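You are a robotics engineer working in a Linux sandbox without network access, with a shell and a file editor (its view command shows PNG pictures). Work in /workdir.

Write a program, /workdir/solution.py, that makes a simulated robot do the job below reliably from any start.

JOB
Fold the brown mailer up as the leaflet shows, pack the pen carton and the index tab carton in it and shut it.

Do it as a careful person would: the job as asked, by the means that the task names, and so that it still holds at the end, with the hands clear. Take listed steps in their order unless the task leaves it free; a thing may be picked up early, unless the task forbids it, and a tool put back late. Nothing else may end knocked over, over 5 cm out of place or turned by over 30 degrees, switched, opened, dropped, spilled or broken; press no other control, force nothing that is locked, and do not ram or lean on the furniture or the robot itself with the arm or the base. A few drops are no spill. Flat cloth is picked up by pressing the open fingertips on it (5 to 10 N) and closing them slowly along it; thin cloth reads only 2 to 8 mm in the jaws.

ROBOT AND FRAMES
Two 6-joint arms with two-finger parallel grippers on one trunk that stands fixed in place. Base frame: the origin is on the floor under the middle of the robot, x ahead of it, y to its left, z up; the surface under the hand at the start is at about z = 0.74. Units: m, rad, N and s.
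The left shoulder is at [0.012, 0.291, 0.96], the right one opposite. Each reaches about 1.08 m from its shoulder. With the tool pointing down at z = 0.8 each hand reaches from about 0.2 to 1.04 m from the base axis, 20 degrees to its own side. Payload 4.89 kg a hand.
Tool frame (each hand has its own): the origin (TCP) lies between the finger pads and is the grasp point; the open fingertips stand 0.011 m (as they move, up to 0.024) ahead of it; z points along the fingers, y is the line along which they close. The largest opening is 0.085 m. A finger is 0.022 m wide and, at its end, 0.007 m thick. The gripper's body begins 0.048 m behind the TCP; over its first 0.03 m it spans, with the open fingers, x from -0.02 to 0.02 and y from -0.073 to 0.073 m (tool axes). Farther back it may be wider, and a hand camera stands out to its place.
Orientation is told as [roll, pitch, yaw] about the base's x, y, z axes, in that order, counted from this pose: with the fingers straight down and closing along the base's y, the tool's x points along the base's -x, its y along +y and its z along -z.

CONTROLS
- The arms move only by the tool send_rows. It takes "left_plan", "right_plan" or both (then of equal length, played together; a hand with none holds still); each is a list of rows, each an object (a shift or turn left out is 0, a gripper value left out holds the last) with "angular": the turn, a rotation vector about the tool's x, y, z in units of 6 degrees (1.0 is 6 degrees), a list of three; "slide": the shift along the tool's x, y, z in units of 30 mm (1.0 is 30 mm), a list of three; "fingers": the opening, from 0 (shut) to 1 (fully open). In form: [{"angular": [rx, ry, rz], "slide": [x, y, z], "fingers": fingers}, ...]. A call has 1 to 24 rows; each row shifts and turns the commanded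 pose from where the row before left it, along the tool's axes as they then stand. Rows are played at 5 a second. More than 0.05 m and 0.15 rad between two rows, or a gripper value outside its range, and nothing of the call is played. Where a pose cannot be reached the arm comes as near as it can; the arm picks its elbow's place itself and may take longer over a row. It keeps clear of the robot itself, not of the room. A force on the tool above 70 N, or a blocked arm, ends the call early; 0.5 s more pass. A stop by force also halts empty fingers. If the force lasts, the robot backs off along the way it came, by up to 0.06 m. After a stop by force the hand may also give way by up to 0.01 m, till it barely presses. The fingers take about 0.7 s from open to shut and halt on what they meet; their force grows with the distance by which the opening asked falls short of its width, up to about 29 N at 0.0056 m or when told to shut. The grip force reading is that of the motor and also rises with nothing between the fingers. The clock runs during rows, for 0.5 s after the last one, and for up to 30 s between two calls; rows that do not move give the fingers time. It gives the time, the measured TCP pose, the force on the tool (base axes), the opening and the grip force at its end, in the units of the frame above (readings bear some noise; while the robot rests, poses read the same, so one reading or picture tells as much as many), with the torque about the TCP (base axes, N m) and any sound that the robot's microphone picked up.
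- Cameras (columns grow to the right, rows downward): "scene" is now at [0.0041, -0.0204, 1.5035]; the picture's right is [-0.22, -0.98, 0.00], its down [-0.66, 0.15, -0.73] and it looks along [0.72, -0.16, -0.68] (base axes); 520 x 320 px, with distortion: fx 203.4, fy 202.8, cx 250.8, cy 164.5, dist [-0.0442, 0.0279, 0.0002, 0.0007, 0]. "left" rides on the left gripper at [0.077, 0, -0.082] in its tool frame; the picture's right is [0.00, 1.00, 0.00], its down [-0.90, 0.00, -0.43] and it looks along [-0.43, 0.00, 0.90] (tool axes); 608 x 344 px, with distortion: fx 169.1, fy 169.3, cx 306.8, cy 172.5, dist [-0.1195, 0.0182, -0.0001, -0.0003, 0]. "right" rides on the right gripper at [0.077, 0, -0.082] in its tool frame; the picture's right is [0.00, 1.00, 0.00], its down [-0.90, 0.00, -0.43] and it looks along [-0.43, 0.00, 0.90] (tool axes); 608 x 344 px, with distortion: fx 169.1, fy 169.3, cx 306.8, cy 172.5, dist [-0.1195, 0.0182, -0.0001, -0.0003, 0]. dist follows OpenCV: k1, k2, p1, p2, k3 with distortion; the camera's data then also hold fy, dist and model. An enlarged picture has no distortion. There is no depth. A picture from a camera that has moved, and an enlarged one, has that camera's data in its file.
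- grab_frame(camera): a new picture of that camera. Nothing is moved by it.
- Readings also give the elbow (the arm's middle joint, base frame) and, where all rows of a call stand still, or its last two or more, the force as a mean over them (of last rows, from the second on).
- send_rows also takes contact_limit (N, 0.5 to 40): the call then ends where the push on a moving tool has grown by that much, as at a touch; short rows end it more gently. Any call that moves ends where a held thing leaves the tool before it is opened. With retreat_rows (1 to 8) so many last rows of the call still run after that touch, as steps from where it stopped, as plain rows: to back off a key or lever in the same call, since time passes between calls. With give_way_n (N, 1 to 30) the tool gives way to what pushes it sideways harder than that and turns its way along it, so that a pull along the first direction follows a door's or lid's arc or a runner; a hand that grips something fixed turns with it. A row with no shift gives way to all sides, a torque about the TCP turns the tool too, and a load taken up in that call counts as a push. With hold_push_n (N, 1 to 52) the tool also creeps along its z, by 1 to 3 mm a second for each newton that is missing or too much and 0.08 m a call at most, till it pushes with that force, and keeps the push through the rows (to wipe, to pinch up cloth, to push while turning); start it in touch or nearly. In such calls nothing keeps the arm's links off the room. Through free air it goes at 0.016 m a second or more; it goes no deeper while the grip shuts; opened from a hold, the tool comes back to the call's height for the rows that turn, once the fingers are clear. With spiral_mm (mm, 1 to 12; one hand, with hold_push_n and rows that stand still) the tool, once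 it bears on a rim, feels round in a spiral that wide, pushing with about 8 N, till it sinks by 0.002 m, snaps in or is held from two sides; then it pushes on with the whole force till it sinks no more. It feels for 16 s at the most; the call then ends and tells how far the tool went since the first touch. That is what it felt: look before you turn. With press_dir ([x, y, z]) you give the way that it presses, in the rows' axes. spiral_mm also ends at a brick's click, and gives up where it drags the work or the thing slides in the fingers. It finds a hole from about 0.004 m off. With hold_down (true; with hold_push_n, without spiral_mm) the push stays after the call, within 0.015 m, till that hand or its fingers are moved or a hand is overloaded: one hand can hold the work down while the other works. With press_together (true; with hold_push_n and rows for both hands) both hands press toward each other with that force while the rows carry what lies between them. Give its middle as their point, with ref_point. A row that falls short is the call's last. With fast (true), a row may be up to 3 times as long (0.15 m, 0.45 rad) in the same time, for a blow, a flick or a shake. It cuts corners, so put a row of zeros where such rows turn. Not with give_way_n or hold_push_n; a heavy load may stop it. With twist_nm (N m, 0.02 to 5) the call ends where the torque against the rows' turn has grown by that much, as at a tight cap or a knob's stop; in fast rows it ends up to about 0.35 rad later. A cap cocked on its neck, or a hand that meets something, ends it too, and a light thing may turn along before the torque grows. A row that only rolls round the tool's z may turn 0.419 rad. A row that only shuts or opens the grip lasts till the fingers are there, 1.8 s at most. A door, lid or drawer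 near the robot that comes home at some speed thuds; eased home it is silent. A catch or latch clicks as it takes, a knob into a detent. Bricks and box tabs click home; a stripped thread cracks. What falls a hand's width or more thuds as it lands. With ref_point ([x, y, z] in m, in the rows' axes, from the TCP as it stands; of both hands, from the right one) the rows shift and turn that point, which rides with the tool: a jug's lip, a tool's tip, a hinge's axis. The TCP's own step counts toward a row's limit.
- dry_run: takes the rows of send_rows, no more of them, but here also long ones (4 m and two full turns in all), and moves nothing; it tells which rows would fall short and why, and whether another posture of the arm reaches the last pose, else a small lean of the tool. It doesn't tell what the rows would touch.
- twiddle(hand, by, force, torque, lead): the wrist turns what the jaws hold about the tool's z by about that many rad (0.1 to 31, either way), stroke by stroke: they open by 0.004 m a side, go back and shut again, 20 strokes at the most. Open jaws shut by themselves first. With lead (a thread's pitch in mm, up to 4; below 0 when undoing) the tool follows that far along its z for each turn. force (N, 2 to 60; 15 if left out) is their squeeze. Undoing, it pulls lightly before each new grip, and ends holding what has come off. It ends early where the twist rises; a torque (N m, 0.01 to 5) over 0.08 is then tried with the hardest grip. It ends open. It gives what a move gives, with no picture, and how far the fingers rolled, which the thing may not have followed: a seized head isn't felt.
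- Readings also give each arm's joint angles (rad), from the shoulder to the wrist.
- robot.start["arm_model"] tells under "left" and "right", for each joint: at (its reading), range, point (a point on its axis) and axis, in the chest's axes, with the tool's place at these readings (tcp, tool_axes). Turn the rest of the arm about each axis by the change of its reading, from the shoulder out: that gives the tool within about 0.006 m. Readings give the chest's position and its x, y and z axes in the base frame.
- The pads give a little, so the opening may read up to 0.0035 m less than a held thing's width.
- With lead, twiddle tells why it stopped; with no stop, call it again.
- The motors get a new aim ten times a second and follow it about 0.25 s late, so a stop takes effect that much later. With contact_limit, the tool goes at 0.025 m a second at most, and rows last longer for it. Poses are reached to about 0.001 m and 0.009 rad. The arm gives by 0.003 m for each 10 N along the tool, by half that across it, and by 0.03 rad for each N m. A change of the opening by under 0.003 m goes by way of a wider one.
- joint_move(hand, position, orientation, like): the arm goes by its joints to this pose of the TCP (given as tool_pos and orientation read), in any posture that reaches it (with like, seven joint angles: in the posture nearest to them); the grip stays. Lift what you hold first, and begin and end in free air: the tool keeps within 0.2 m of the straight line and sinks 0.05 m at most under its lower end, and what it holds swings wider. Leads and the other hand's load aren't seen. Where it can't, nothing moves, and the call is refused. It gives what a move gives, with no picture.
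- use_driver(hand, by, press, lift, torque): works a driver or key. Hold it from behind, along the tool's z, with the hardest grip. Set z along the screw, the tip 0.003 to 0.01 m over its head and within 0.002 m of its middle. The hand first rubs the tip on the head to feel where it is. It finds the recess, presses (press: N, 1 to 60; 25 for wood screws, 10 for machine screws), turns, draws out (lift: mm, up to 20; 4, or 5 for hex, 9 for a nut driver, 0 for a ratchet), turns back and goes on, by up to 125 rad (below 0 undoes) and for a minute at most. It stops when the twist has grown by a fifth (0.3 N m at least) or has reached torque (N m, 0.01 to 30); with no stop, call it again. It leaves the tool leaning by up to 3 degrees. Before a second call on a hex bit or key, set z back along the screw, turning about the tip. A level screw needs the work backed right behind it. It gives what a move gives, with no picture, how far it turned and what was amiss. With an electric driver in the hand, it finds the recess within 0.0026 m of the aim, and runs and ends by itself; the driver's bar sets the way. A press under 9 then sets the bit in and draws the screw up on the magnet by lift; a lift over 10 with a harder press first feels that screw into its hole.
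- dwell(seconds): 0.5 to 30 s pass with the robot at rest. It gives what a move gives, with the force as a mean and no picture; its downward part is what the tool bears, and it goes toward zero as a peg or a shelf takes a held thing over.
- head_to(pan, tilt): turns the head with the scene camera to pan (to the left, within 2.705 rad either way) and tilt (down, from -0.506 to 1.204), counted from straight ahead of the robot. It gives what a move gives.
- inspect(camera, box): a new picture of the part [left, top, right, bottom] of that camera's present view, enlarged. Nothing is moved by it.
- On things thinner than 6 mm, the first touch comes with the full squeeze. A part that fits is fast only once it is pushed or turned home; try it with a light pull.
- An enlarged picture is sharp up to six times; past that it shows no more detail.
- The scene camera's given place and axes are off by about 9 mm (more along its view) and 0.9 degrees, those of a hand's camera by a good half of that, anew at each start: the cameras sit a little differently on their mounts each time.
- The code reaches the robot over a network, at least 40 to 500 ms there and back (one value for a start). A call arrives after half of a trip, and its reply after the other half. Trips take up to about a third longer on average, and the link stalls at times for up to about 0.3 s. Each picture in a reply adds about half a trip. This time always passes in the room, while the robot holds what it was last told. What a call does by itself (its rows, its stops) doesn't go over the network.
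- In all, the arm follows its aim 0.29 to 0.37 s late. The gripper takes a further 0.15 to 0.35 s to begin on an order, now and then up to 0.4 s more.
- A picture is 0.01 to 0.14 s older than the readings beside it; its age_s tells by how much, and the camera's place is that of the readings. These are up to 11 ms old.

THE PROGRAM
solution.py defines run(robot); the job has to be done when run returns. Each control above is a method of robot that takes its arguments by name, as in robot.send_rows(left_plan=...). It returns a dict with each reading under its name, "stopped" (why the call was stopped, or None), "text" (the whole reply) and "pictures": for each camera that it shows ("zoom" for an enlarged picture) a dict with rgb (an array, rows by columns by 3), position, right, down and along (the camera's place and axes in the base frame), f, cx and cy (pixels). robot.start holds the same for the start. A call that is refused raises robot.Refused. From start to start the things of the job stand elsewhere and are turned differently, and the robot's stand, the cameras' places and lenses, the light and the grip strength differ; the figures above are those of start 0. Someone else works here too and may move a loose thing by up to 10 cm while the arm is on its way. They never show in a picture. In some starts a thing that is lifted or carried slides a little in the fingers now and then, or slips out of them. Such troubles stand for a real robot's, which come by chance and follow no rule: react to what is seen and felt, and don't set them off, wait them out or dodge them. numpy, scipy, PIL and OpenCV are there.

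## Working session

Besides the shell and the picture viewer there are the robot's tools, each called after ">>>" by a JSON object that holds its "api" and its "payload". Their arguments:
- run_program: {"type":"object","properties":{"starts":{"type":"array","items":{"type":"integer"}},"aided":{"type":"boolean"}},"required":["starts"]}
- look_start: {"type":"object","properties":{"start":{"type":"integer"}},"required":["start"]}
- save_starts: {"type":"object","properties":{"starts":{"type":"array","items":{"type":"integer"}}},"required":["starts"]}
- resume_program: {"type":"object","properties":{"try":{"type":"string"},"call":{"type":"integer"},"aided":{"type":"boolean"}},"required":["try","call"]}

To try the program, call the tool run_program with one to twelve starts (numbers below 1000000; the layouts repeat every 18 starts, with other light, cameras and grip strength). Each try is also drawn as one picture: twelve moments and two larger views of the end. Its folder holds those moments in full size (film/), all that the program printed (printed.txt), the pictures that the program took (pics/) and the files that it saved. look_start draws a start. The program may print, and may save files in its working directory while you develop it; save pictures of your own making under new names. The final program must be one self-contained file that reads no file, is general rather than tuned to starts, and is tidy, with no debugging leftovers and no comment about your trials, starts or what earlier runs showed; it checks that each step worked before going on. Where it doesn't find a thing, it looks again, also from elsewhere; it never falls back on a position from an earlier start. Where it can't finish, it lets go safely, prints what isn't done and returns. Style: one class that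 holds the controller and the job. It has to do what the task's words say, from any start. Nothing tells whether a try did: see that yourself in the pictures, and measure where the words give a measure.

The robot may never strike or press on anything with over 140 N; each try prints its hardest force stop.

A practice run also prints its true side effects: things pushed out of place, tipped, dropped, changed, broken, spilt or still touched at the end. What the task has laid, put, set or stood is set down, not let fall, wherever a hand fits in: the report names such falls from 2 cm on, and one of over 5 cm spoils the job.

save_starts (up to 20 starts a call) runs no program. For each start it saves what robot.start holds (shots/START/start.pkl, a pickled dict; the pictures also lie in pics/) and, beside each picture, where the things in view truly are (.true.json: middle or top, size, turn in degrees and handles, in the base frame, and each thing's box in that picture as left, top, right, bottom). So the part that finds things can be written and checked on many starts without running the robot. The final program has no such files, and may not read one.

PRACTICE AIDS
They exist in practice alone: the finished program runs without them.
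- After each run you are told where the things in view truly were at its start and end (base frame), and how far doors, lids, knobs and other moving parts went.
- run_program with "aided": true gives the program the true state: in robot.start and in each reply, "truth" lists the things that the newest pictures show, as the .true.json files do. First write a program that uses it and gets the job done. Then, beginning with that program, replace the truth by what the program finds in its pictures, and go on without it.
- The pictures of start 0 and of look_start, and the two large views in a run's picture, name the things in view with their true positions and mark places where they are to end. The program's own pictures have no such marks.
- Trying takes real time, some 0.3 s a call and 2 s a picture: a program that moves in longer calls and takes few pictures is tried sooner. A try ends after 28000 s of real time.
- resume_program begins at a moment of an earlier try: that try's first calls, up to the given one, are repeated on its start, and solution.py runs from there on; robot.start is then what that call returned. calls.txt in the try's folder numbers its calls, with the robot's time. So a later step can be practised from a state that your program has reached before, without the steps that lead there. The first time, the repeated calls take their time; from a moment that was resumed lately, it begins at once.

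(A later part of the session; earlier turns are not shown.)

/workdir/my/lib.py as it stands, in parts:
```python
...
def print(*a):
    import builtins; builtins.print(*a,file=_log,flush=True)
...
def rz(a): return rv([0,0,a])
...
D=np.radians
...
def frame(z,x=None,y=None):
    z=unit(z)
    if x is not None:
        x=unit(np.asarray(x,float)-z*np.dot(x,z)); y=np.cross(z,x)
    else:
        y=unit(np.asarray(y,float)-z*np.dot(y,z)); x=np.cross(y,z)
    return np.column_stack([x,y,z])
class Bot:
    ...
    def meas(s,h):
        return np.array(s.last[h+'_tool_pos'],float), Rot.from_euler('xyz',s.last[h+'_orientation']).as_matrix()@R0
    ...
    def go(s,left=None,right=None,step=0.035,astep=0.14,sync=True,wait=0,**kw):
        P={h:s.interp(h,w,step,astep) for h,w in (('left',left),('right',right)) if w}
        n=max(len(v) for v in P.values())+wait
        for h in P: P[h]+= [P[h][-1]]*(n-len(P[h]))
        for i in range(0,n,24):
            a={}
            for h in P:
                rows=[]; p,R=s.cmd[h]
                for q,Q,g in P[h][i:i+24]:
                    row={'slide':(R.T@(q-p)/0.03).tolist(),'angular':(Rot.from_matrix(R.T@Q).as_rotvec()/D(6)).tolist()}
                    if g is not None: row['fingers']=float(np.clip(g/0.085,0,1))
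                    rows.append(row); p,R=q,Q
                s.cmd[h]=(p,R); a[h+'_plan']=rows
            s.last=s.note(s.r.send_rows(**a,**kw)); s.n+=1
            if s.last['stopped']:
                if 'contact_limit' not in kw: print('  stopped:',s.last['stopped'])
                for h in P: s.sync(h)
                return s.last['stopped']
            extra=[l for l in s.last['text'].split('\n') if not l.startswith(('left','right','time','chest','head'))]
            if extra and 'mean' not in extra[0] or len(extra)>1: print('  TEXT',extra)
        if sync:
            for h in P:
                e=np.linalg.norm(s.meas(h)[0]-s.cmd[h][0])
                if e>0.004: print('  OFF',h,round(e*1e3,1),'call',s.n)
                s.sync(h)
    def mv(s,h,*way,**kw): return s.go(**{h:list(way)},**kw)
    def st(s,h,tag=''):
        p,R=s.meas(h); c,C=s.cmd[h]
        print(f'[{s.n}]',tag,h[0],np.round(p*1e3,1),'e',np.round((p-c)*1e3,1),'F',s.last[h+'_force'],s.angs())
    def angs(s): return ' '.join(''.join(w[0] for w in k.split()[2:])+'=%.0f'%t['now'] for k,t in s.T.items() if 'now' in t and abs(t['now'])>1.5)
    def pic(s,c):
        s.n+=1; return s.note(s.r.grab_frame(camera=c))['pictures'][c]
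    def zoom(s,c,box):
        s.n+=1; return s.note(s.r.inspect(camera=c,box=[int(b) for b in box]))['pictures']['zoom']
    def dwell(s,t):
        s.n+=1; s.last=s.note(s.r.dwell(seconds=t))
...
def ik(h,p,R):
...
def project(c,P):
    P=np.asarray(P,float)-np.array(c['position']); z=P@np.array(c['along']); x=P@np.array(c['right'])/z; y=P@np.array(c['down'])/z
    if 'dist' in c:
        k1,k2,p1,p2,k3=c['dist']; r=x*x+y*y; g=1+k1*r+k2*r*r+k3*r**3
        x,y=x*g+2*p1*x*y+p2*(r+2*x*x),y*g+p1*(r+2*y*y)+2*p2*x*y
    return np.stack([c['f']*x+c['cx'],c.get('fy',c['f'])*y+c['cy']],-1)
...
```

```bash
cd /workdir; cat $(ls -d runs/*|tail -1)/log.txt
```

```text
      M 0.134 [0.718, -0.261, 0.741] -91.0 fw=129
      M 0.141 [0.718, -0.261, 0.741] -91.0 fw=129
[3] 55 r [ 609.7 -282.6  786.3] e [-0.6 -0.5 -1.2] F [-1.6, -0.3, -0.5] fw=76
[4] 130 r [ 666.3 -284.2  783.5] e [-1.1 -0.5 -1.5] F [-1.2, 1.5, 2.9] fw=131
      M 0.093 [0.718, -0.261, 0.741] -91.0 fw=131
[5] 55 r [ 609.5 -283.   785.5] e [-0.8 -0.9 -2. ] F [0.3, 0.5, 0.0] fw=77
[6] 130 r [ 666.9 -283.9  783.8] e [-0.5 -0.2 -1.2] F [-2.7, -1.3, 0.7] fw=131
      M 0.096 [0.718, -0.261, 0.741] -91.0 fw=131
[7] 115 r [ 656.7 -283.8  789.7] e [-0.4 -0.4 -1.9] F [-1.0, -1.4, 0.1] fw=116
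      M 0.075 [0.718, -0.261, 0.741] -91.0 fw=116
[8] 100 r [ 645.5 -283.5  793.6] e [ 0.1 -0.4 -1.7] F [-0.3, 0.4, 0.8] fw=101
      M 0.043 [0.718, -0.261, 0.741] -91.0 fw=101
[9] 85 r [ 633.4 -283.3  794.3] e [ 0.3 -0.6 -1.5] F [0.4, -0.7, 0.1] fw=85
      M -0.034 [0.718, -0.261, 0.741] -91.0 fw=85
[10] 55 r [ 610.4 -283.   786. ] e [ 0.1 -0.9 -1.5] F [0.4, -0.2, 0.7] fw=77
[11] 150 r [ 674.3 -284.1  779. ] e [-3.6 -0.1  6.5] F [-14.6, 0.4, 21.3] fw=146 rfe=-26 lfe=-26
      M 0.703 [0.72, -0.261, 0.741] -91.0 fw=146 rfe=-26 lfe=-26
[12] 60 r [ 614.2 -282.6  788.7] e [ 0.5 -0.4 -1. ] F [-0.6, 0.0, 0.8] fw=82 rfe=-9 lfe=-9
[13] 160 r [ 676.8 -284.3  775.8] e [-4.6 -0.3 10.8] F [-15.6, -1.3, 26.5] fw=156 rfe=-57 lfe=-57
      M 0.848 [0.721, -0.261, 0.741] -90.0 fw=156 rfe=-57 lfe=-57
[14] 60 r [ 614.  -282.1  788.4] e [ 0.3  0.1 -1.3] F [0.4, 0.7, 0.2] fw=88 rfe=-32 lfe=-32
[15] 170 r [ 676.7 -284.   773. ] e [-6.8  0.1 15.9] F [-23.5, -0.6, 42.4] fw=160 rfe=-74 lfe=-70
      M 1.279 [0.723, -0.261, 0.741] -90.0 fw=160 rfe=-74 lfe=-70
[16] 60 r [ 613.4 -282.2  788. ] e [-0.3  0.  -1.7] F [0.9, -0.6, -0.9] fw=140 rfe=-38 lfe=-36
[17] 180 r [ 676.8 -283.9  771.9] e [-7.4  0.2 22.9] F [-25.4, -3.6, 57.4] fw=160 rfe=-75 lfe=-69
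      M 1.612 [0.725, -0.261, 0.741] -89.0 fw=160 rfe=-75 lfe=-69
[18] 60 r [ 613.6 -283.1  788.7] e [-0.1 -0.9 -1. ] F [-0.4, -0.5, -0.6] fw=142 rfe=-40 lfe=-37
  stopped: stopped in row 11 (right hand): the force on the tool passed its limit at 77 N (the readings are from after the stop); the commanded pose is now the measured one
[19] 190 r [ 676.8 -284.1  773.2] e [0. 0. 0.] F [-2.8, -0.8, 10.0] fw=154 rfe=-62 lfe=-61
      M 0.172 [0.727, -0.261, 0.741] -89.0 fw=154 rfe=-62 lfe=-61
  TEXT ['stops so far: 1, the hardest at 77 N']
[20] 60 r [ 614.3 -283.1  786.6] e [ 0.6 -0.9 -3.1] F [-0.7, -0.5, -0.2] fw=141 rfe=-40 lfe=-38
  TEXT ['stops so far: 1, the hardest at 77 N']
  TEXT ['stops so far: 1, the hardest at 77 N']
[22] 0 r [ 715.8 -319.5  793.2] e [ 0.4  0.5 -0.6] F [-0.3, 0.7, -0.4] fw=94 rfe=-40 lfe=-38
      M -0.004 [0.725, -0.261, 0.741] -90.0 fw=94 rfe=-40 lfe=-38
  TEXT ['stops so far: 1, the hardest at 77 N']
[23] -20 r [ 695.7 -318.6  805. ] e [ 0.3  0.8 -0.8] F [0.1, 0.2, 0.4] fw=94 rfe=-40 lfe=-38
      M 0.018 [0.725, -0.261, 0.741] -90.0 fw=94 rfe=-40 lfe=-38
  TEXT ['stops so far: 1, the hardest at 77 N']
[24] -41 r [ 675.6 -317.6  808.5] e [ 1.2  1.3 -0.3] F [0.0, -0.6, 0.4] fw=80 rfe=-39 lfe=-38
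      M -0.016 [0.725, -0.261, 0.742] -90.0 fw=80 rfe=-39 lfe=-38
  TEXT ['stops so far: 1, the hardest at 77 N']
[25] -20 r [ 695.9 -318.8  807.9] e [ 0.5  0.6 -0.9] F [0.2, -0.9, -0.8] fw=80 rfe=-39 lfe=-38
      M -0.062 [0.725, -0.261, 0.741] -90.0 fw=80 rfe=-39 lfe=-38
  TEXT ['stops so far: 1, the hardest at 77 N']
[26] 0 r [ 715.6 -319.1  808.1] e [ 0.2  0.9 -0.7] F [0.4, -0.1, -0.4] fw=80 rfe=-39 lfe=-38
      M -0.048 [0.725, -0.261, 0.741] -90.0 fw=80 rfe=-39 lfe=-38
  TEXT ['stops so far: 1, the hardest at 77 N']
[27] -41 r [ 675.2 -318.1  808.3] e [ 0.8  0.8 -0.5] F [1.1, 0.9, -0.4] fw=80 rfe=-39 lfe=-38
      M -0.078 [0.725, -0.261, 0.742] -90.0 fw=80 rfe=-39 lfe=-38
  TEXT ['stops so far: 1, the hardest at 77 N']
[28] -65 r [ 651.2 -317.7  809.4] e [0.8 0.5 0.6] F [1.6, 1.4, 1.2] fw=63 rfe=-36 lfe=-19
      M -0.068 [0.716, -0.262, 0.743] -93.0 fw=63 rfe=-36 lfe=-19
  TEXT ['stops so far: 1, the hardest at 77 N']
[29] -20 r [ 695.9 -318.7  808.9] e [0.5 0.7 0.1] F [0.6, 0.0, 0.3] fw=77 rfe=-36 lfe=-19
      M -0.05 [0.716, -0.262, 0.741] -93.0 fw=77 rfe=-36 lfe=-19
  TEXT ['stops so far: 1, the hardest at 77 N']
[30] -80 r [ 636.2 -317.3  799.2] e [0.8 0.5 0.4] F [1.6, 0.4, 0.8] fw=51 rfe=-35 lfe=-7
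      M -0.082 [0.709, -0.262, 0.741] -95.0 fw=51 rfe=-35 lfe=-7
  TEXT ['stops so far: 1, the hardest at 77 N']
[31] -20 r [ 696.2 -318.9  808.4] e [ 0.8  0.5 -0.4] F [-0.6, -0.4, -0.7] fw=75 rfe=-35 lfe=-7
      M 0.016 [0.71, -0.262, 0.741] -95.0 fw=75 rfe=-35 lfe=-7
100.21384048461914
```

```bash
cd /workdir; sed -i "s/if not l.startswith(('left','right','time','chest','head'))/if not l.startswith(('left','right','time','chest','head','stops so'))/" my/lib.py; cat >> my/lib.py <<'E'
PIV={'':(0,0),'back wall':(0,53.9),'front wall':(0,-53.9),'left outer wall':(-93.2,0),'right outer wall':(93.2,0)}
def tpose(b):
    A=[];B=[]
    for t in b.last['truth']:
        k=t['name'][13:]
        if t['name'].startswith('brown') and k in PIV: A.append(PIV[k]); B.append(t.get('pivot',t['centre'])[:2])
    A=np.array(A)/1e3;B=np.array(B); m=b.T['brown mailer']
    a=(A-A.mean(0))@[1,1j]; c=(B-B.mean(0))@[1,1j]; yaw=np.angle((c*a.conj()).sum()+0.0035*np.exp(1j*D(m['yaw'])))
    b.RM=rz(yaw); b.O=np.r_[B.mean(0)-b.RM[:2,:2]@A.mean(0),0.74]
    print('  pose',np.round(b.O*1e3,1),round(np.degrees(yaw),1),'tilt',m['tilt'])
def tip(g):
    return 23.8-57.2+np.sqrt(57.5**2-(g/2-5.7)**2)
def setup(robot):
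    global b
    b=Bot(robot); tpose(b); return b
def M(x,y,z): return b.O+b.RM@np.array([x,y,z])/1e3
def V(x,y,z): return b.RM@np.array([x,y,z],float)
def at(P,R,g=0,off=(0,0,0)): return (P-R@(np.array(off)+[0,0,tip(g)])/1e3,R,g/1e3)
def press(h,P,R,g,F,clear=12):
    up=np.array([0,0,1e-3])
    b.mv(h,at(P+up*clear,R,g))
    b.mv(h,at(P-up*8,R,g),step=0.004,contact_limit=3)
    b.mv(h,(b.cmd[h][0]-up*F,),sync=False,wait=2,step=0.006); b.st(h,'press')
def look(c,P,w):
    cam=b.pic(c) if c!='scene' else b.r.start['pictures'].get('scene') or b.pic('scene')
    b.r.start['pictures'][c]=cam
    u=project(cam,P); b.zoom(c,[u[0]-w,u[1]-w*.6,u[0]+w,u[1]+w*.6])
E
cat > my/e4.py <<'E'
def run(robot):
    b=setup(robot)
    R=frame([0,0,-1],y=V(-1,0,0))
    b.mv('right',at(M(0,0,150),R,85)); b.pic('right')
    press('right',M(0,0,3),R,85,3.5)
    p,R=b.cmd['right']
    b.mv('right',(p+[-0.03,0,0],R),sync=False,step=0.01);b.st('right');tpose(b)
    p,R=b.cmd['right']
    b.mv('right',(p,rz(D(-30))@R),sync=False,astep=0.08);b.st('right');tpose(b);print(b.last['right_wrist_torque'])
    b.mv('right',(p+[0,0,0.002],R),sync=False,astep=0.08);b.st('right');tpose(b);print(b.last['right_wrist_torque'])
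    b.mv('right',(p-[0,0,0.004],R),(p-[0,0,0.004],rz(D(-8))@R),sync=False,astep=0.08);b.st('right');tpose(b);print(b.last['right_wrist_torque'])
    for i in range(2):
        p,R=b.cmd['right']; Q=rz(D(-90))@b.RM.T
        b.mv('right',(np.array([0.74,-0.28,0.74])+Q@(p-b.O),Q@R),sync=False,step=0.02,astep=0.08);b.st('right');tpose(b)
    b.mv('right',(b.cmd['right'][0]+[0,0,0.15],));tpose(b); b.pic('right')
E
cat my/lib.py my/e4.py > solution.py; cat > my/l.sh <<'E'
cd /workdir; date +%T; d=$(ls -d runs/*|tail -1); echo $d; cat $d/log.txt; tail -1 $d/calls.txt; tail -5 $d/printed.txt
E
```

```text
(no output)
```

>>> {"api": "run_program", "payload": {"starts": [5], "aided": true}}

```text
start 5: the program ran to its end; ended at 23 s after 13 calls; force stops 0; side effects: none; picture: runs/011_start5/film.png
truly, at the start (base frame, m): brown mailer middle [0.814, -0.382, 0.741], turned -82.0 degrees; pen carton middle [0.851, -0.066, 0.749], turned 43.0 degrees; brown mailer inside top [0.818, -0.382, 0.743], turned -82.0 degrees; index tab carton middle [1.039, -0.155, 0.749], turned -86.0 degrees; figure six block middle [0.78, 0.082, 0.765], turned -93.0 degrees; figure two block middle [0.77, 0.172, 0.765], turned -84.0 degrees; figure three block middle [0.89, 0.057, 0.765], turned -85.0 degrees; word block middle [0.77, 0.282, 0.765], turned -92.0 degrees; brown mailer left inner wall middle [0.787, -0.193, 0.741], turned to 0.0 degrees (shut 90.0, open 0.0); brown mailer right front ear middle [0.747, -0.506, 0.741], turned to -0.0 degrees (shut 90.0, open 0.0); brown mailer front wall middle [0.73, -0.394, 0.741], turned to 0.0 degrees (shut 90.0, open 0.0); brown mailer left wall top middle [0.792, -0.226, 0.741], turned to 0.0 degrees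 (shut 90.0, open 0.0); grooved post middle [1.0, 0.049, 0.798], turned -180.0 degrees; grooved post middle [1.0, 0.101, 0.798], turned -180.0 degrees; sign foot middle [0.9, 0.28, 0.771], turned -90.0 degrees; brown mailer left front ear middle [0.715, -0.281, 0.741], turned to -0.0 degrees (shut 90.0, open 0.0)
truly, at the end (base frame, m): brown mailer middle [0.747, -0.307, 0.742], turned -90.0 degrees; pen carton middle [0.861, -0.048, 0.749], turned 37.0 degrees; brown mailer inside top [0.751, -0.307, 0.743], turned -90.0 degrees; index tab carton middle [1.039, -0.155, 0.749], turned -86.0 degrees; brown mailer left outer wall middle [0.747, -0.183, 0.741], turned to -0.0 degrees (shut 90.0, open 0.0); brown mailer left front ear middle [0.664, -0.194, 0.742], turned to 0.1 degrees (shut 90.0, open 0.0); brown mailer front wall middle [0.663, -0.307, 0.742], turned to 0.2 degrees (shut 90.0, open 0.0); brown mailer left wall top middle [0.747, -0.149, 0.742], turned to 0.1 degrees (shut 90.0, open 0.0); brown mailer left back ear middle [0.83, -0.194, 0.742], turned to 0.5 degrees (shut 90.0, open 0.0); brown mailer back wall middle [0.832, -0.307, 0.741], turned to -0.0 degrees (shut 90.0, open 0.0); brown mailer left inner wall middle [0.747, -0.116, 0.742], turned to 0.1 degrees (shut 90.0, open 0.0); brown mailer right front ear middle [0.665, -0.421, 0.742], turned to 0.4 degrees (shut 90.0, open 0.0); brown mailer right outer wall middle [0.748, -0.431, 0.742], turned to 0.0 degrees (shut 90.0, open 0.0); brown mailer left lid wing middle [0.915, -0.203, 0.742], turned to 0.1 degrees (shut 90.0, open 0.0); brown mailer lid middle [0.915, -0.307, 0.742], turned to 0.0 degrees (shut 90.0, open 0.0); figure six block middle [0.78, 0.082, 0.765], turned -93.0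 degrees
truly, parts that move: brown mailer left inner wall turns from 90 (shut) to 0 (open) degrees: 0 at the start, 0 to 0.1 on the way, 0.1 at the end; brown mailer right front ear turns from 90 (shut) to 0 (open) degrees: -0 at the start, -0 to 0.4 on the way, 0.4 at the end; brown mailer front wall turns from 90 (shut) to 0 (open) degrees: 0 at the start, 0 to 0.2 on the way, 0.2 at the end; brown mailer left wall top turns from 90 (shut) to 0 (open) degrees: 0 at the start, 0 to 0.1 on the way, 0.1 at the end; brown mailer left front ear turns from 90 (shut) to 0 (open) degrees: -0 at the start, -0 to 0.1 on the way, 0.1 at the end; brown mailer back wall turns from 90 (shut) to 0 (open) degrees: -0 at the start, -0 to -0 on the way, -0 at the end; brown mailer right outer wall turns from 90 (shut) to 0 (open) degrees: -0 at the start, -0 to 0.2 on the way, 0 at the end; brown mailer left outer wall turns from 90 (shut) to 0 (open) degrees: -0 at the start, -0 to -0 on the way, -0 at the end
```

```bash
sh /workdir/my/l.sh
```

```text
13:17:37
runs/011_start5
  pose [ 813.7 -382.2  740. ] -81.9 tilt 0
[5] press r [ 813.9 -382.8  753.4] e [0.  0.  3.3] F [-0.9, 0.5, 6.4] 
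[6]  r [ 785.2 -382.9  753.8] e [ 1.3 -0.1  3.7] F [1.9, -0.1, 5.7] 
  pose [ 791.2 -383.6  740. ] -82.0 tilt 0
[7]  r [ 784.1 -382.8  753.6] e [0.2 0.  3.5] F [0.3, 0.3, 5.4] 
  pose [ 791.4 -383.6  740. ] -82.2 tilt 0
[0.04, 0.07, 0.16]
[8]  r [ 784.1 -382.8  753.7] e [0.2 0.  1.6] F [0.3, 1.1, 2.8] 
  pose [ 791.8 -383.6  740. ] -82.0 tilt 0
[0.0, 0.0, -0.06]
[9]  r [ 784.8 -382.9  752.8] e [ 0.9 -0.1  6.7] F [-0.7, -0.5, 12.8] 
  pose [ 791.6 -383.6  740. ] -82.2 tilt 0
[-0.02, 0.06, 0.32]
[10]  r [ 736.  -280.   752.9] e [ 3.5 -1.8  6.8] F [3.3, -4.0, 12.3] 
  pose [ 754.2 -327.   740. ] -89.0 tilt 0
  stopped: stopped in row 3 (right hand): the held thing left the tool; the commanded pose is now the measured one
[11]  r [ 726.5 -247.3  753.7] e [0. 0. 0.] F [-1.2, 0.6, 3.7] 
  pose [ 747.  -306.8  740. ] -90.0 tilt 0
  pose [ 747.2 -307.2  740. ] -89.8 tilt 0
13 23.0 s grab_frame
```

```bash
cd /workdir; python3 - <<'E'
s=open('my/lib.py').read()
s=s.replace("s.last[h+'_force'],s.angs())","s.last[h+'_force'],'w%.1f/%.0f'%(s.last[h+'_gripper_width']*1e3,s.last[h+'_grasp_force']),s.angs())")
open('my/lib.py','w').write(s)
E
cat > my/e4.py <<'E'
def run(robot):
    b=setup(robot); h='right'; X=25
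    RT=lambda t: frame(V(0,-np.sin(D(t)),-np.cos(D(t))),y=V(0,1,0))
    def PA(t,g,YA,dz): return at(M(X,YA,3+dz),RT(t),g,(0,g/2+6.5,0))
    YA=-115.1+74+6.5
    b.mv(h,PA(0,80,YA,120)); b.pic(h)
    b.mv(h,PA(-1,80,YA,8))
    b.mv(h,PA(-1,80,YA,-6),step=0.004,contact_limit=3); b.st(h)
    K=dict(sync=False,step=0.012,astep=0.1)
    b.mv(h,PA(-1,80,YA,-14),wait=2,**K); b.st(h)
    def Q(t,g,sq,dz): p,R,_=PA(t,g,YA,dz); return p,R,(g-sq)/1e3
    b.mv(h,Q(-1,74,3,-14),wait=4,**K); b.st(h); tpose(b)
    def gap(t):
        a=YA+53.9; ph=D(t)+np.arcsin(a*np.sin(D(t))/61.2)
        return 61.2*np.cos(ph-D(t))+a*np.cos(D(t))-6.5-1.5*np.sin(D(t))
    for ts in ((5,10),(18,25),(32,40)):
        b.mv(h,*[Q(t,gap(t),3,-14) for t in ts],wait=1,**K); b.st(h,ts); tpose(b)
    b.pic(h)
    b.mv(h,PA(40,80,YA,5),PA(0,80,YA,5),step=0.02); b.st(h);tpose(b)
E
cat my/lib.py my/e4.py > solution.py
```

```text
(no output)
```

>>> {"api": "run_program", "payload": {"starts": [5], "aided": true}}

```text
start 5: the program ran to its end; ended at 20 s after 11 calls; force stops 1, the hardest at 70 N; side effects: none; picture: runs/012_start5/film.png
truly, at the start (base frame, m): brown mailer middle [0.814, -0.382, 0.741], turned -82.0 degrees; pen carton middle [0.851, -0.066, 0.749], turned 43.0 degrees; brown mailer inside top [0.818, -0.382, 0.743], turned -82.0 degrees; index tab carton middle [1.039, -0.155, 0.749], turned -86.0 degrees; figure six block middle [0.78, 0.082, 0.765], turned -93.0 degrees; figure two block middle [0.77, 0.172, 0.765], turned -84.0 degrees; figure three block middle [0.89, 0.057, 0.765], turned -85.0 degrees; word block middle [0.77, 0.282, 0.765], turned -92.0 degrees; brown mailer left inner wall middle [0.787, -0.193, 0.741], turned to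 0.0 degrees (shut 90.0, open 0.0); brown mailer right front ear middle [0.747, -0.506, 0.741], turned to -0.0 degrees (shut 90.0, open 0.0); brown mailer front wall middle [0.73, -0.394, 0.741], turned to 0.0 degrees (shut 90.0, open 0.0); brown mailer left wall top middle [0.792, -0.226, 0.741], turned to 0.0 degrees (shut 90.0, open 0.0); grooved post middle [1.0, 0.049, 0.798], turned -180.0 degrees; grooved post middle [1.0, 0.101, 0.798], turned -180.0 degrees; sign foot middle [0.9, 0.28, 0.771], turned -90.0 degrees; brown mailer left front ear middle [0.715, -0.281, 0.741], turned to -0.0 degrees (shut 90.0, open 0.0)
truly, at the end (base frame, m): brown mailer middle [0.811, -0.385, 0.742], turned -82.0 degrees; pen carton middle [0.851, -0.066, 0.749], turned 43.0 degrees; brown mailer inside top [0.815, -0.384, 0.743], turned -82.0 degrees; index tab carton middle [1.039, -0.155, 0.749], turned -86.0 degrees; brown mailer front wall middle [0.728, -0.396, 0.742], turned to 0.9 degrees (shut 90.0, open 0.0); brown mailer right front ear middle [0.745, -0.509, 0.742], turned to 0.1 degrees (shut 90.0, open 0.0); brown mailer right outer wall middle [0.828, -0.507, 0.742], turned to 0.0 degrees (shut 90.0, open 0.0); brown mailer left front ear middle [0.713, -0.283, 0.742], turned to 0.0 degrees (shut 90.0, open 0.0); brown mailer right wall top middle [0.833, -0.541, 0.742], turned to -0.0 degrees (shut 90.0, open 0.0); brown mailer back wall middle [0.895, -0.373, 0.742], turned to 0.0 degrees (shut 90.0, open 0.0); brown mailer left outer wall middle [0.794, -0.262, 0.742], turned to 0.0 degrees (shut 90.0, open 0.0); brown mailer right inner wall middle [0.838, -0.574, 0.742], turned to -0.0 degrees (shut 90.0, open 0.0); brown mailer right back ear middle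 [0.909, -0.486, 0.742], turned to 0.1 degrees (shut 90.0, open 0.0); brown mailer left wall top middle [0.79, -0.228, 0.742], turned to -0.0 degrees (shut 90.0, open 0.0); brown mailer left back ear middle [0.878, -0.261, 0.742], turned to 0.0 degrees (shut 90.0, open 0.0); brown mailer left inner wall middle [0.785, -0.195, 0.742], turned to -0.0 degrees (shut 90.0, open 0.0)
truly, parts that move: brown mailer left inner wall turns from 90 (shut) to 0 (open) degrees: 0 at the start, 0 to 0 on the way, -0 at the end; brown mailer right front ear turns from 90 (shut) to 0 (open) degrees: -0 at the start, -0 to 0.1 on the way, 0.1 at the end; brown mailer front wall turns from 90 (shut) to 0 (open) degrees: 0 at the start, 0 to 1 on the way, 0.9 at the end; brown mailer left wall top turns from 90 (shut) to 0 (open) degrees: 0 at the start, 0 to 0 on the way, -0 at the end; brown mailer left front ear turns from 90 (shut) to 0 (open) degrees: -0 at the start, -0 to -0 on the way, 0 at the end; brown mailer right outer wall turns from 90 (shut) to 0 (open) degrees: -0 at the start, -0 to 0.1 on the way, 0 at the end; brown mailer right wall top turns from 90 (shut) to 0 (open) degrees: 0 at the start, 0 to 0 on the way, -0 at the end; brown mailer back wall turns from 90 (shut) to 0 (open) degrees: -0 at the start, -0 to -0 on the way, 0 at the end
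```

```bash
sh /workdir/my/l.sh
```

```text
13:19:53
runs/012_start5
  pose [ 813.7 -382.2  740. ] -81.9 tilt 0
[4]  r [ 737.2 -418.9  754.7] e [0. 0. 0.] F [-1.2, -0.7, 0.1] w80.3/0 
[5]  r [ 738.3 -418.4  752.2] e [ 1.6  0.  11.3] F [0.7, 0.2, 24.3] w84.5/12 
[6]  r [ 739.1 -418.3  755.5] e [-0.5 -0.3 12.4] F [-7.6, -2.2, 26.8] w75.6/17 
  pose [ 812.2 -382.4  740. ] -82.0 tilt 0
  stopped: stopped in row 3 (right hand): the force on the tool passed its limit at 70 N (the readings are from after the stop); the commanded pose is now the measured one
[7] (5, 10) r [ 740.1 -417.9  757. ] e [0. 0. 0.] F [-2.5, 0.0, 5.7] w71.5/2 
  pose [ 815.8 -381.6  740. ] -82.0 tilt 0
  stopped: stopped in row 4 (right hand): the held thing left the tool; the commanded pose is now the measured one
[8] (18, 25) r [ 747.3 -416.3  759.6] e [0. 0. 0.] F [-1.3, 0.6, 3.9] w70.5/0 
  pose [ 814.8 -382.4  740. ] -82.0 tilt 0
[9] (32, 40) r [ 763.8 -416.   769.1] e [-0.5 -1.3  1.4] F [0.0, -1.2, 2.8] w65.5/0 
  pose [ 812.2 -384.6  740. ] -82.0 tilt 0
[11]  r [ 734.  -421.8  760.3] e [0. 0. 0.] F [-0.3, -0.7, -0.8] w80.8/0 
  pose [ 811.4 -384.6  740. ] -82.2 tilt 0
11 20.0 s send_rows
```

```bash
cd /workdir; cat > my/e4.py <<'E'
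def run(robot):
    b=setup(robot); h='right'; X=25
    RT=lambda t: frame(V(0,-np.sin(D(t)),-np.cos(D(t))),y=V(0,1,0))
    def PA(t,g,YA,dz): return at(M(X,YA,3+dz),RT(t),g,(0,g/2+6.5,0))
    YA=-115.1+74+6.5
    K=dict(sync=False,step=0.012,astep=0.1)
    b.mv(h,PA(-1,80,YA,-11),wait=2,**K); b.st(h)
    def Q(t,g,sq,dz): p,R,_=PA(t,g,YA,dz); return p,R,0.062
    b.mv(h,Q(-1,74,3,-11),wait=5,**K); b.st(h); tpose(b)
    def gap(t):
        a=YA+53.9; ph=D(t)+np.arcsin(a*np.sin(D(t))/61.2)
        return 61.2*np.cos(ph-D(t))+a*np.cos(D(t))-6.5-1.5*np.sin(D(t))
    for ts in ((3,),(6,10),(15,20),(25,30),(35,40)):
        b.mv(h,*[Q(t,gap(t),3,-11) for t in ts],wait=1,**K); b.st(h,ts); tpose(b)
    b.pic(h)
    b.mv(h,PA(40,80,YA,5),PA(0,80,YA,5),step=0.02); b.st(h);tpose(b)
E
cat my/lib.py my/e4.py > solution.py
```

```text
(no output)
```

>>> {"api": "resume_program", "payload": {"try": "012_start5", "call": 4, "aided": true}}

```text
start 5: the program ran to its end; ended at 21 s after 9 calls; force stops 2, the hardest at 70 N; side effects: none; picture: runs/013_start5/film.png
truly, at the start (base frame, m): brown mailer middle [0.814, -0.382, 0.741], turned -82.0 degrees; pen carton middle [0.851, -0.066, 0.749], turned 43.0 degrees; brown mailer inside top [0.818, -0.382, 0.743], turned -82.0 degrees; index tab carton middle [1.039, -0.155, 0.749], turned -86.0 degrees; figure six block middle [0.78, 0.082, 0.765], turned -93.0 degrees; figure two block middle [0.77, 0.172, 0.765], turned -84.0 degrees; figure three block middle [0.89, 0.057, 0.765], turned -85.0 degrees; word block middle [0.77, 0.282, 0.765], turned -92.0 degrees; brown mailer left inner wall middle [0.787, -0.193, 0.741], turned to 0.0 degrees (shut 90.0, open 0.0); brown mailer right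 front ear middle [0.747, -0.506, 0.741], turned to -0.0 degrees (shut 90.0, open 0.0); brown mailer front wall middle [0.73, -0.394, 0.741], turned to 0.0 degrees (shut 90.0, open 0.0); brown mailer left wall top middle [0.792, -0.226, 0.741], turned to 0.0 degrees (shut 90.0, open 0.0); grooved post middle [1.0, 0.049, 0.798], turned -180.0 degrees; grooved post middle [1.0, 0.101, 0.798], turned -180.0 degrees; sign foot middle [0.9, 0.28, 0.771], turned -90.0 degrees; brown mailer left front ear middle [0.715, -0.281, 0.741], turned to -0.0 degrees (shut 90.0, open 0.0)
truly, at the end (base frame, m): brown mailer middle [0.838, -0.38, 0.742], turned -81.0 degrees; pen carton middle [0.851, -0.066, 0.749], turned 43.0 degrees; brown mailer inside top [0.842, -0.379, 0.743], turned -81.0 degrees; index tab carton middle [1.039, -0.155, 0.749], turned -86.0 degrees; brown mailer front wall middle [0.755, -0.393, 0.742], turned to 0.1 degrees (shut 90.0, open 0.0); brown mailer right front ear middle [0.774, -0.505, 0.742], turned to 0.0 degrees (shut 90.0, open 0.0); brown mailer right outer wall middle [0.857, -0.502, 0.742], turned to 0.1 degrees (shut 90.0, open 0.0); brown mailer left front ear middle [0.738, -0.281, 0.742], turned to 0.2 degrees (shut 90.0, open 0.0); brown mailer right wall top middle [0.863, -0.536, 0.742], turned to -0.1 degrees (shut 90.0, open 0.0); brown mailer back wall middle [0.921, -0.367, 0.742], turned to -0.0 degrees (shut 90.0, open 0.0); brown mailer left outer wall middle [0.818, -0.257, 0.742], turned to 0.1 degrees (shut 90.0, open 0.0); brown mailer right inner wall middle [0.868, -0.569, 0.742], turned to -0.1 degrees (shut 90.0, open 0.0); brown mailer right back ear middle [0.938, -0.479, 0.742], turned to 0.0 degrees (shut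 90.0, open 0.0); brown mailer left wall top middle [0.813, -0.224, 0.742], turned to -0.0 degrees (shut 90.0, open 0.0); brown mailer left back ear middle [0.902, -0.255, 0.742], turned to 0.1 degrees (shut 90.0, open 0.0); brown mailer left inner wall middle [0.808, -0.191, 0.742], turned to -0.1 degrees (shut 90.0, open 0.0)
truly, parts that move: brown mailer left inner wall turns from 90 (shut) to 0 (open) degrees: 0 at the start, -0.1 to 0 on the way, -0.1 at the end; brown mailer right front ear turns from 90 (shut) to 0 (open) degrees: -0 at the start, -0 to -0 on the way, 0 at the end; brown mailer front wall turns from 90 (shut) to 0 (open) degrees: 0 at the start, 0 to 0.2 on the way, 0.1 at the end; brown mailer left wall top turns from 90 (shut) to 0 (open) degrees: 0 at the start, -0.1 to 0 on the way, -0 at the end; brown mailer left front ear turns from 90 (shut) to 0 (open) degrees: -0 at the start, -0 to 0.2 on the way, 0.2 at the end; brown mailer right outer wall turns from 90 (shut) to 0 (open) degrees: -0 at the start, -0 to 0.4 on the way, 0.1 at the end; brown mailer right wall top turns from 90 (shut) to 0 (open) degrees: 0 at the start, -0.1 to 0 on the way, -0.1 at the end; brown mailer back wall turns from 90 (shut) to 0 (open) degrees: -0 at the start, -0 to -0 on the way, -0 at the end
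```

```bash
sh /workdir/my/l.sh
```

```text
13:21:06
runs/013_start5
  pose [ 813.8 -382.4  740. ] -82.0 tilt 0
[1]  r [ 738.5 -418.5  752.6] e [ 1.7 -0.   8.7] F [1.0, -0.2, 18.6] w83.6/9 
  stopped: stopped in row 4 (right hand): the force on the tool passed its limit at 70 N (the readings are from after the stop); the commanded pose is now the measured one
[2]  r [ 740.9 -418.4  759.2] e [0. 0. 0.] F [-4.0, -0.2, 9.2] w63.3/6 
  pose [ 820.2 -381.6  740. ] -82.0 tilt 0
  stopped: stopped in row 2 (right hand): the force on the tool passed its limit at 70 N (the readings are from after the stop); the commanded pose is now the measured one
[3] (3,) r [ 747.3 -417.4  758.6] e [0. 0. 0.] F [-1.7, 0.1, 5.0] w63.9/3 
  pose [ 826.4 -380.8  740. ] -81.7 tilt 0
[4] (6, 10) r [ 757.1 -416.9  756. ] e [ 0.8 -0.6  1.7] F [1.5, 1.3, 6.2] w64.9/3 
  pose [ 829. -381.  740.] -81.4 tilt 0
  stopped: stopped in row 3 (right hand): the held thing left the tool; the commanded pose is now the measured one
[5] (15, 20) r [ 759.6 -416.9  757.3] e [0. 0. 0.] F [1.0, -0.2, 2.7] w64.3/1 
  pose [ 829.4 -381.   740. ] -81.7 tilt 0
[6] (25, 30) r [ 770.5 -415.3  766.5] e [-0.7 -0.5 -0.2] F [-0.9, 0.7, 3.3] w63.6/0 
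  pose [ 833.  -380.6  740. ] -81.2 tilt 0
[7] (35, 40) r [ 782.3 -414.   770.8] e [-0.6 -0.4  0.1] F [1.1, -1.2, 2.9] w63.6/0 
  pose [ 838.  -379.8  740. ] -80.8 tilt 0
[9]  r [ 760.7 -417.2  759.6] e [0. 0. 0.] F [-0.5, 1.0, 1.5] w80.3/0 
  pose [ 837.6 -379.8  740. ] -81.0 tilt 0
13 20.8 s send_rows
```

```bash
cd /workdir; cat >> my/lib.py <<'E'
S=lambda a:np.sin(D(a)); C=lambda a:np.cos(D(a))
def chk(h,ways):
    q=np.array([np.r_[ik(h,w[0],w[1])[0],ik(h,w[0],w[1])[1]] for w in ways]); print('  ik',h,'slack %.3f'%q[:,7].min(),'q5',q[:,5].min().round(2),q[:,5].max().round(2),'q6',q[:,6].min().round(2),q[:,6].max().round(2)); return ways
E
cat > my/e4.py <<'E'
def run(robot):
    b=setup(robot)
    Rl=frame(V(0,S(53),-C(53)),x=V(0,-1,0))
    RT=lambda t: frame(V(-S(t),S(12),-C(t)),x=V(-1,0,0)) 
    lead=(11,0,0)
    b.go(left=[at(M(-20,-60,120),Rl,85)],right=[at(M(90,236,100),RT(0),0,lead)])
    press('left',M(-20,-16,12),Rl,85,14); tpose(b)
    h='right'
    b.mv(h,*chk(h,[at(M(86,236,12),RT(0),0,lead)]))
    b.mv(h,at(M(86,236,-5),RT(0),0,lead),step=0.004,contact_limit=2); b.st(h)
    z0=(b.meas(h)[0]-at(M(86,236,0),RT(0),0,lead)[0])[2]*1e3; print('z0',z0)
    K=dict(sync=False,step=0.025,astep=0.14)
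    b.mv(h,at(M(73,236,z0),RT(0),0,lead),step=0.004,sync=False,wait=2); b.st(h)
    b.mv(h,at(M(73,236,6),RT(0),0,lead),at(M(73,235.5,14),RT(3),0,lead),at(M(73,234.5,24),RT(10),0,lead),**K); b.st(h)
    b.mv(h,at(M(72,232,36),RT(50),0,lead),at(M(55,230,38),RT(52),0,lead),**K); b.st(h); b.pic(h)
    RS=lambda a: frame(V(-S(52),S(12)*max(0,1-a/60),-C(52)),x=V(-1,0,0)) 
    def arc(a): return at(M(55,54+182*C(a)+14*S(a),1.5+182*S(a)-14*C(a)),RS(a),0,lead)
    b.mv(h,*chk(h,[arc(a) for a in range(22,91,7)]),**K); b.st(h)
    b.mv(h,*[arc(a) for a in range(92,135,7)],**K); b.st(h); b.st('left'); b.pic(h)
    b.mv(h,arc(138),**K); b.st(h); b.dwell(8); b.st(h);b.st('left')
    b.mv(h,*[arc(a) for a in range(130,55,-7)],**K); b.st(h); tpose(b); b.pic('scene')
E
cat my/lib.py my/e4.py > solution.py
```

```text
(no output)
```

>>> {"api": "resume_program", "payload": {"try": "011_start5", "call": 13, "aided": true}}

```text
start 5: the program ran to its end; ended at 62 s after 17 calls; force stops 0; side effects: order box is still touched; picture: runs/014_start5/film.png
truly, at the start (base frame, m): brown mailer middle [0.814, -0.382, 0.741], turned -82.0 degrees; pen carton middle [0.851, -0.066, 0.749], turned 43.0 degrees; brown mailer inside top [0.818, -0.382, 0.743], turned -82.0 degrees; index tab carton middle [1.039, -0.155, 0.749], turned -86.0 degrees; figure six block middle [0.78, 0.082, 0.765], turned -93.0 degrees; figure two block middle [0.77, 0.172, 0.765], turned -84.0 degrees; figure three block middle [0.89, 0.057, 0.765], turned -85.0 degrees; word block middle [0.77, 0.282, 0.765], turned -92.0 degrees; brown mailer left inner wall middle [0.787, -0.193, 0.741], turned to 0.0 degrees (shut 90.0, open 0.0); brown mailer right front ear middle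 [0.747, -0.506, 0.741], turned to -0.0 degrees (shut 90.0, open 0.0); brown mailer front wall middle [0.73, -0.394, 0.741], turned to 0.0 degrees (shut 90.0, open 0.0); brown mailer left wall top middle [0.792, -0.226, 0.741], turned to 0.0 degrees (shut 90.0, open 0.0); grooved post middle [1.0, 0.049, 0.798], turned -180.0 degrees; grooved post middle [1.0, 0.101, 0.798], turned -180.0 degrees; sign foot middle [0.9, 0.28, 0.771], turned -90.0 degrees; brown mailer left front ear middle [0.715, -0.281, 0.741], turned to -0.0 degrees (shut 90.0, open 0.0)
truly, at the end (base frame, m): brown mailer middle [0.748, -0.307, 0.741], turned -89.0 degrees; pen carton middle [0.861, -0.048, 0.749], turned 37.0 degrees; brown mailer inside top [0.752, -0.306, 0.743], turned -89.0 degrees; index tab carton middle [1.039, -0.155, 0.749], turned -86.0 degrees; brown mailer front wall middle [0.664, -0.309, 0.742], turned to 0.2 degrees (shut 90.0, open 0.0); brown mailer left outer wall middle [0.745, -0.183, 0.741], turned to 0.0 degrees (shut 90.0, open 0.0); brown mailer back wall middle [0.833, -0.305, 0.741], turned to -0.0 degrees (shut 90.0, open 0.0); brown mailer left front ear middle [0.662, -0.195, 0.742], turned to 0.1 degrees (shut 90.0, open 0.0); brown mailer left wall top middle [0.744, -0.149, 0.742], turned to 0.1 degrees (shut 90.0, open 0.0); brown mailer left back ear middle [0.829, -0.191, 0.742], turned to 0.5 degrees (shut 90.0, open 0.0); brown mailer right front ear middle [0.668, -0.422, 0.742], turned to 0.3 degrees (shut 90.0, open 0.0); brown mailer right outer wall middle [0.751, -0.431, 0.741], turned to 0.0 degrees (shut 90.0, open 0.0); brown mailer right lid wing middle [0.918, -0.407, 0.742], turned to 0.2 degrees (shut 90.0, open 0.0); brown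 mailer right back ear middle [0.834, -0.418, 0.742], turned to 0.5 degrees (shut 90.0, open 0.0); brown mailer left inner wall middle [0.744, -0.116, 0.742], turned to 0.1 degrees (shut 90.0, open 0.0); brown mailer lid middle [0.916, -0.303, 0.742], turned to 0.1 degrees (shut 90.0, open 0.0)
truly, parts that move: brown mailer left inner wall turns from 90 (shut) to 0 (open) degrees: 0 at the start, 0 to 0.1 on the way, 0.1 at the end; brown mailer right front ear turns from 90 (shut) to 0 (open) degrees: -0 at the start, -0 to 0.4 on the way, 0.3 at the end; brown mailer front wall turns from 90 (shut) to 0 (open) degrees: 0 at the start, 0 to 0.2 on the way, 0.2 at the end; brown mailer left wall top turns from 90 (shut) to 0 (open) degrees: 0 at the start, 0 to 0.1 on the way, 0.1 at the end; brown mailer left front ear turns from 90 (shut) to 0 (open) degrees: -0 at the start, -0 to 0.1 on the way, 0.1 at the end; brown mailer back wall turns from 90 (shut) to 0 (open) degrees: -0 at the start, -0 to -0 on the way, -0 at the end; brown mailer right outer wall turns from 90 (shut) to 0 (open) degrees: -0 at the start, -0 to 0.2 on the way, 0 at the end; brown mailer left outer wall turns from 90 (shut) to 0 (open) degrees: -0 at the start, -0 to -0 on the way, 0 at the end
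```

```bash
sh /workdir/my/l.sh
```

```text
13:23:34
runs/014_start5
  pose [ 747.2 -307.2  740. ] -89.8 tilt 0
  OFF right 11.7 call 1
[4] press l [ 722.9 -287.6  757.6] e [-0.2 -0.2 13.3] F [-2.3, 4.2, 21.9] w85.8/1 
  pose [ 747.8 -307.2  740. ] -89.8 tilt 0
  ik right slack 0.054 q5 1.54 1.54 q6 1.43 1.43
[6]  r [ 979.3 -404.1  764.1] e [0. 0. 0.] F [-1.1, -0.1, 2.8] w0.0/29 
z0 0.7818767728812182
[7]  r [ 979.4 -390.2  764.1] e [0.2 0.2 0. ] F [1.0, -2.6, 3.2] w0.0/29 
[8]  r [ 978.  -394.9  784.2] e [-0.1 -0.6 -0.9] F [-0.4, -0.8, -0.9] w0.0/29 
[9]  r [ 977.1 -387.3  784.2] e [ 1.2 -0.5 -0.1] F [-0.9, -0.1, 0.4] w0.0/29 
  ik right slack 0.027 q5 0.67 0.75 q6 1.0 1.04
[11]  r [ 832.3 -387.3  926.8] e [ 0.4  0.1 -0.8] F [0.3, -0.6, 0.5] w0.0/29 
[12]  r [ 686.3 -387.4  887.1] e [ 0.6  0.6 -1. ] F [-0.3, 0.7, -0.2] w0.0/30 
[12]  l [ 723.4 -287.8  757.9] e [ 0.3 -0.4 13.6] F [0.1, 0.4, 3.6] w85.2/0 
[14]  r [ 675.9 -387.   878.8] e [-0.3  1.  -0.9] F [0.3, 0.3, 0.2] w0.0/29 
[15]  r [ 675.9 -387.   878.8] e [-0.3  1.  -0.9] F [0.6, 0.4, 0.3] w0.0/29 
[15]  l [ 723.4 -287.8  757.9] e [ 0.3 -0.4 13.6] F [0.4, -0.6, 3.3] w85.2/1 
[16]  r [ 904.2 -386.9  897.3] e [-1.   0.3 -0.8] F [0.1, 0.2, 0.3] w0.0/29 
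  pose [ 748.  -306.6  740. ] -88.7 tilt 0
30 61.9 s grab_frame
```

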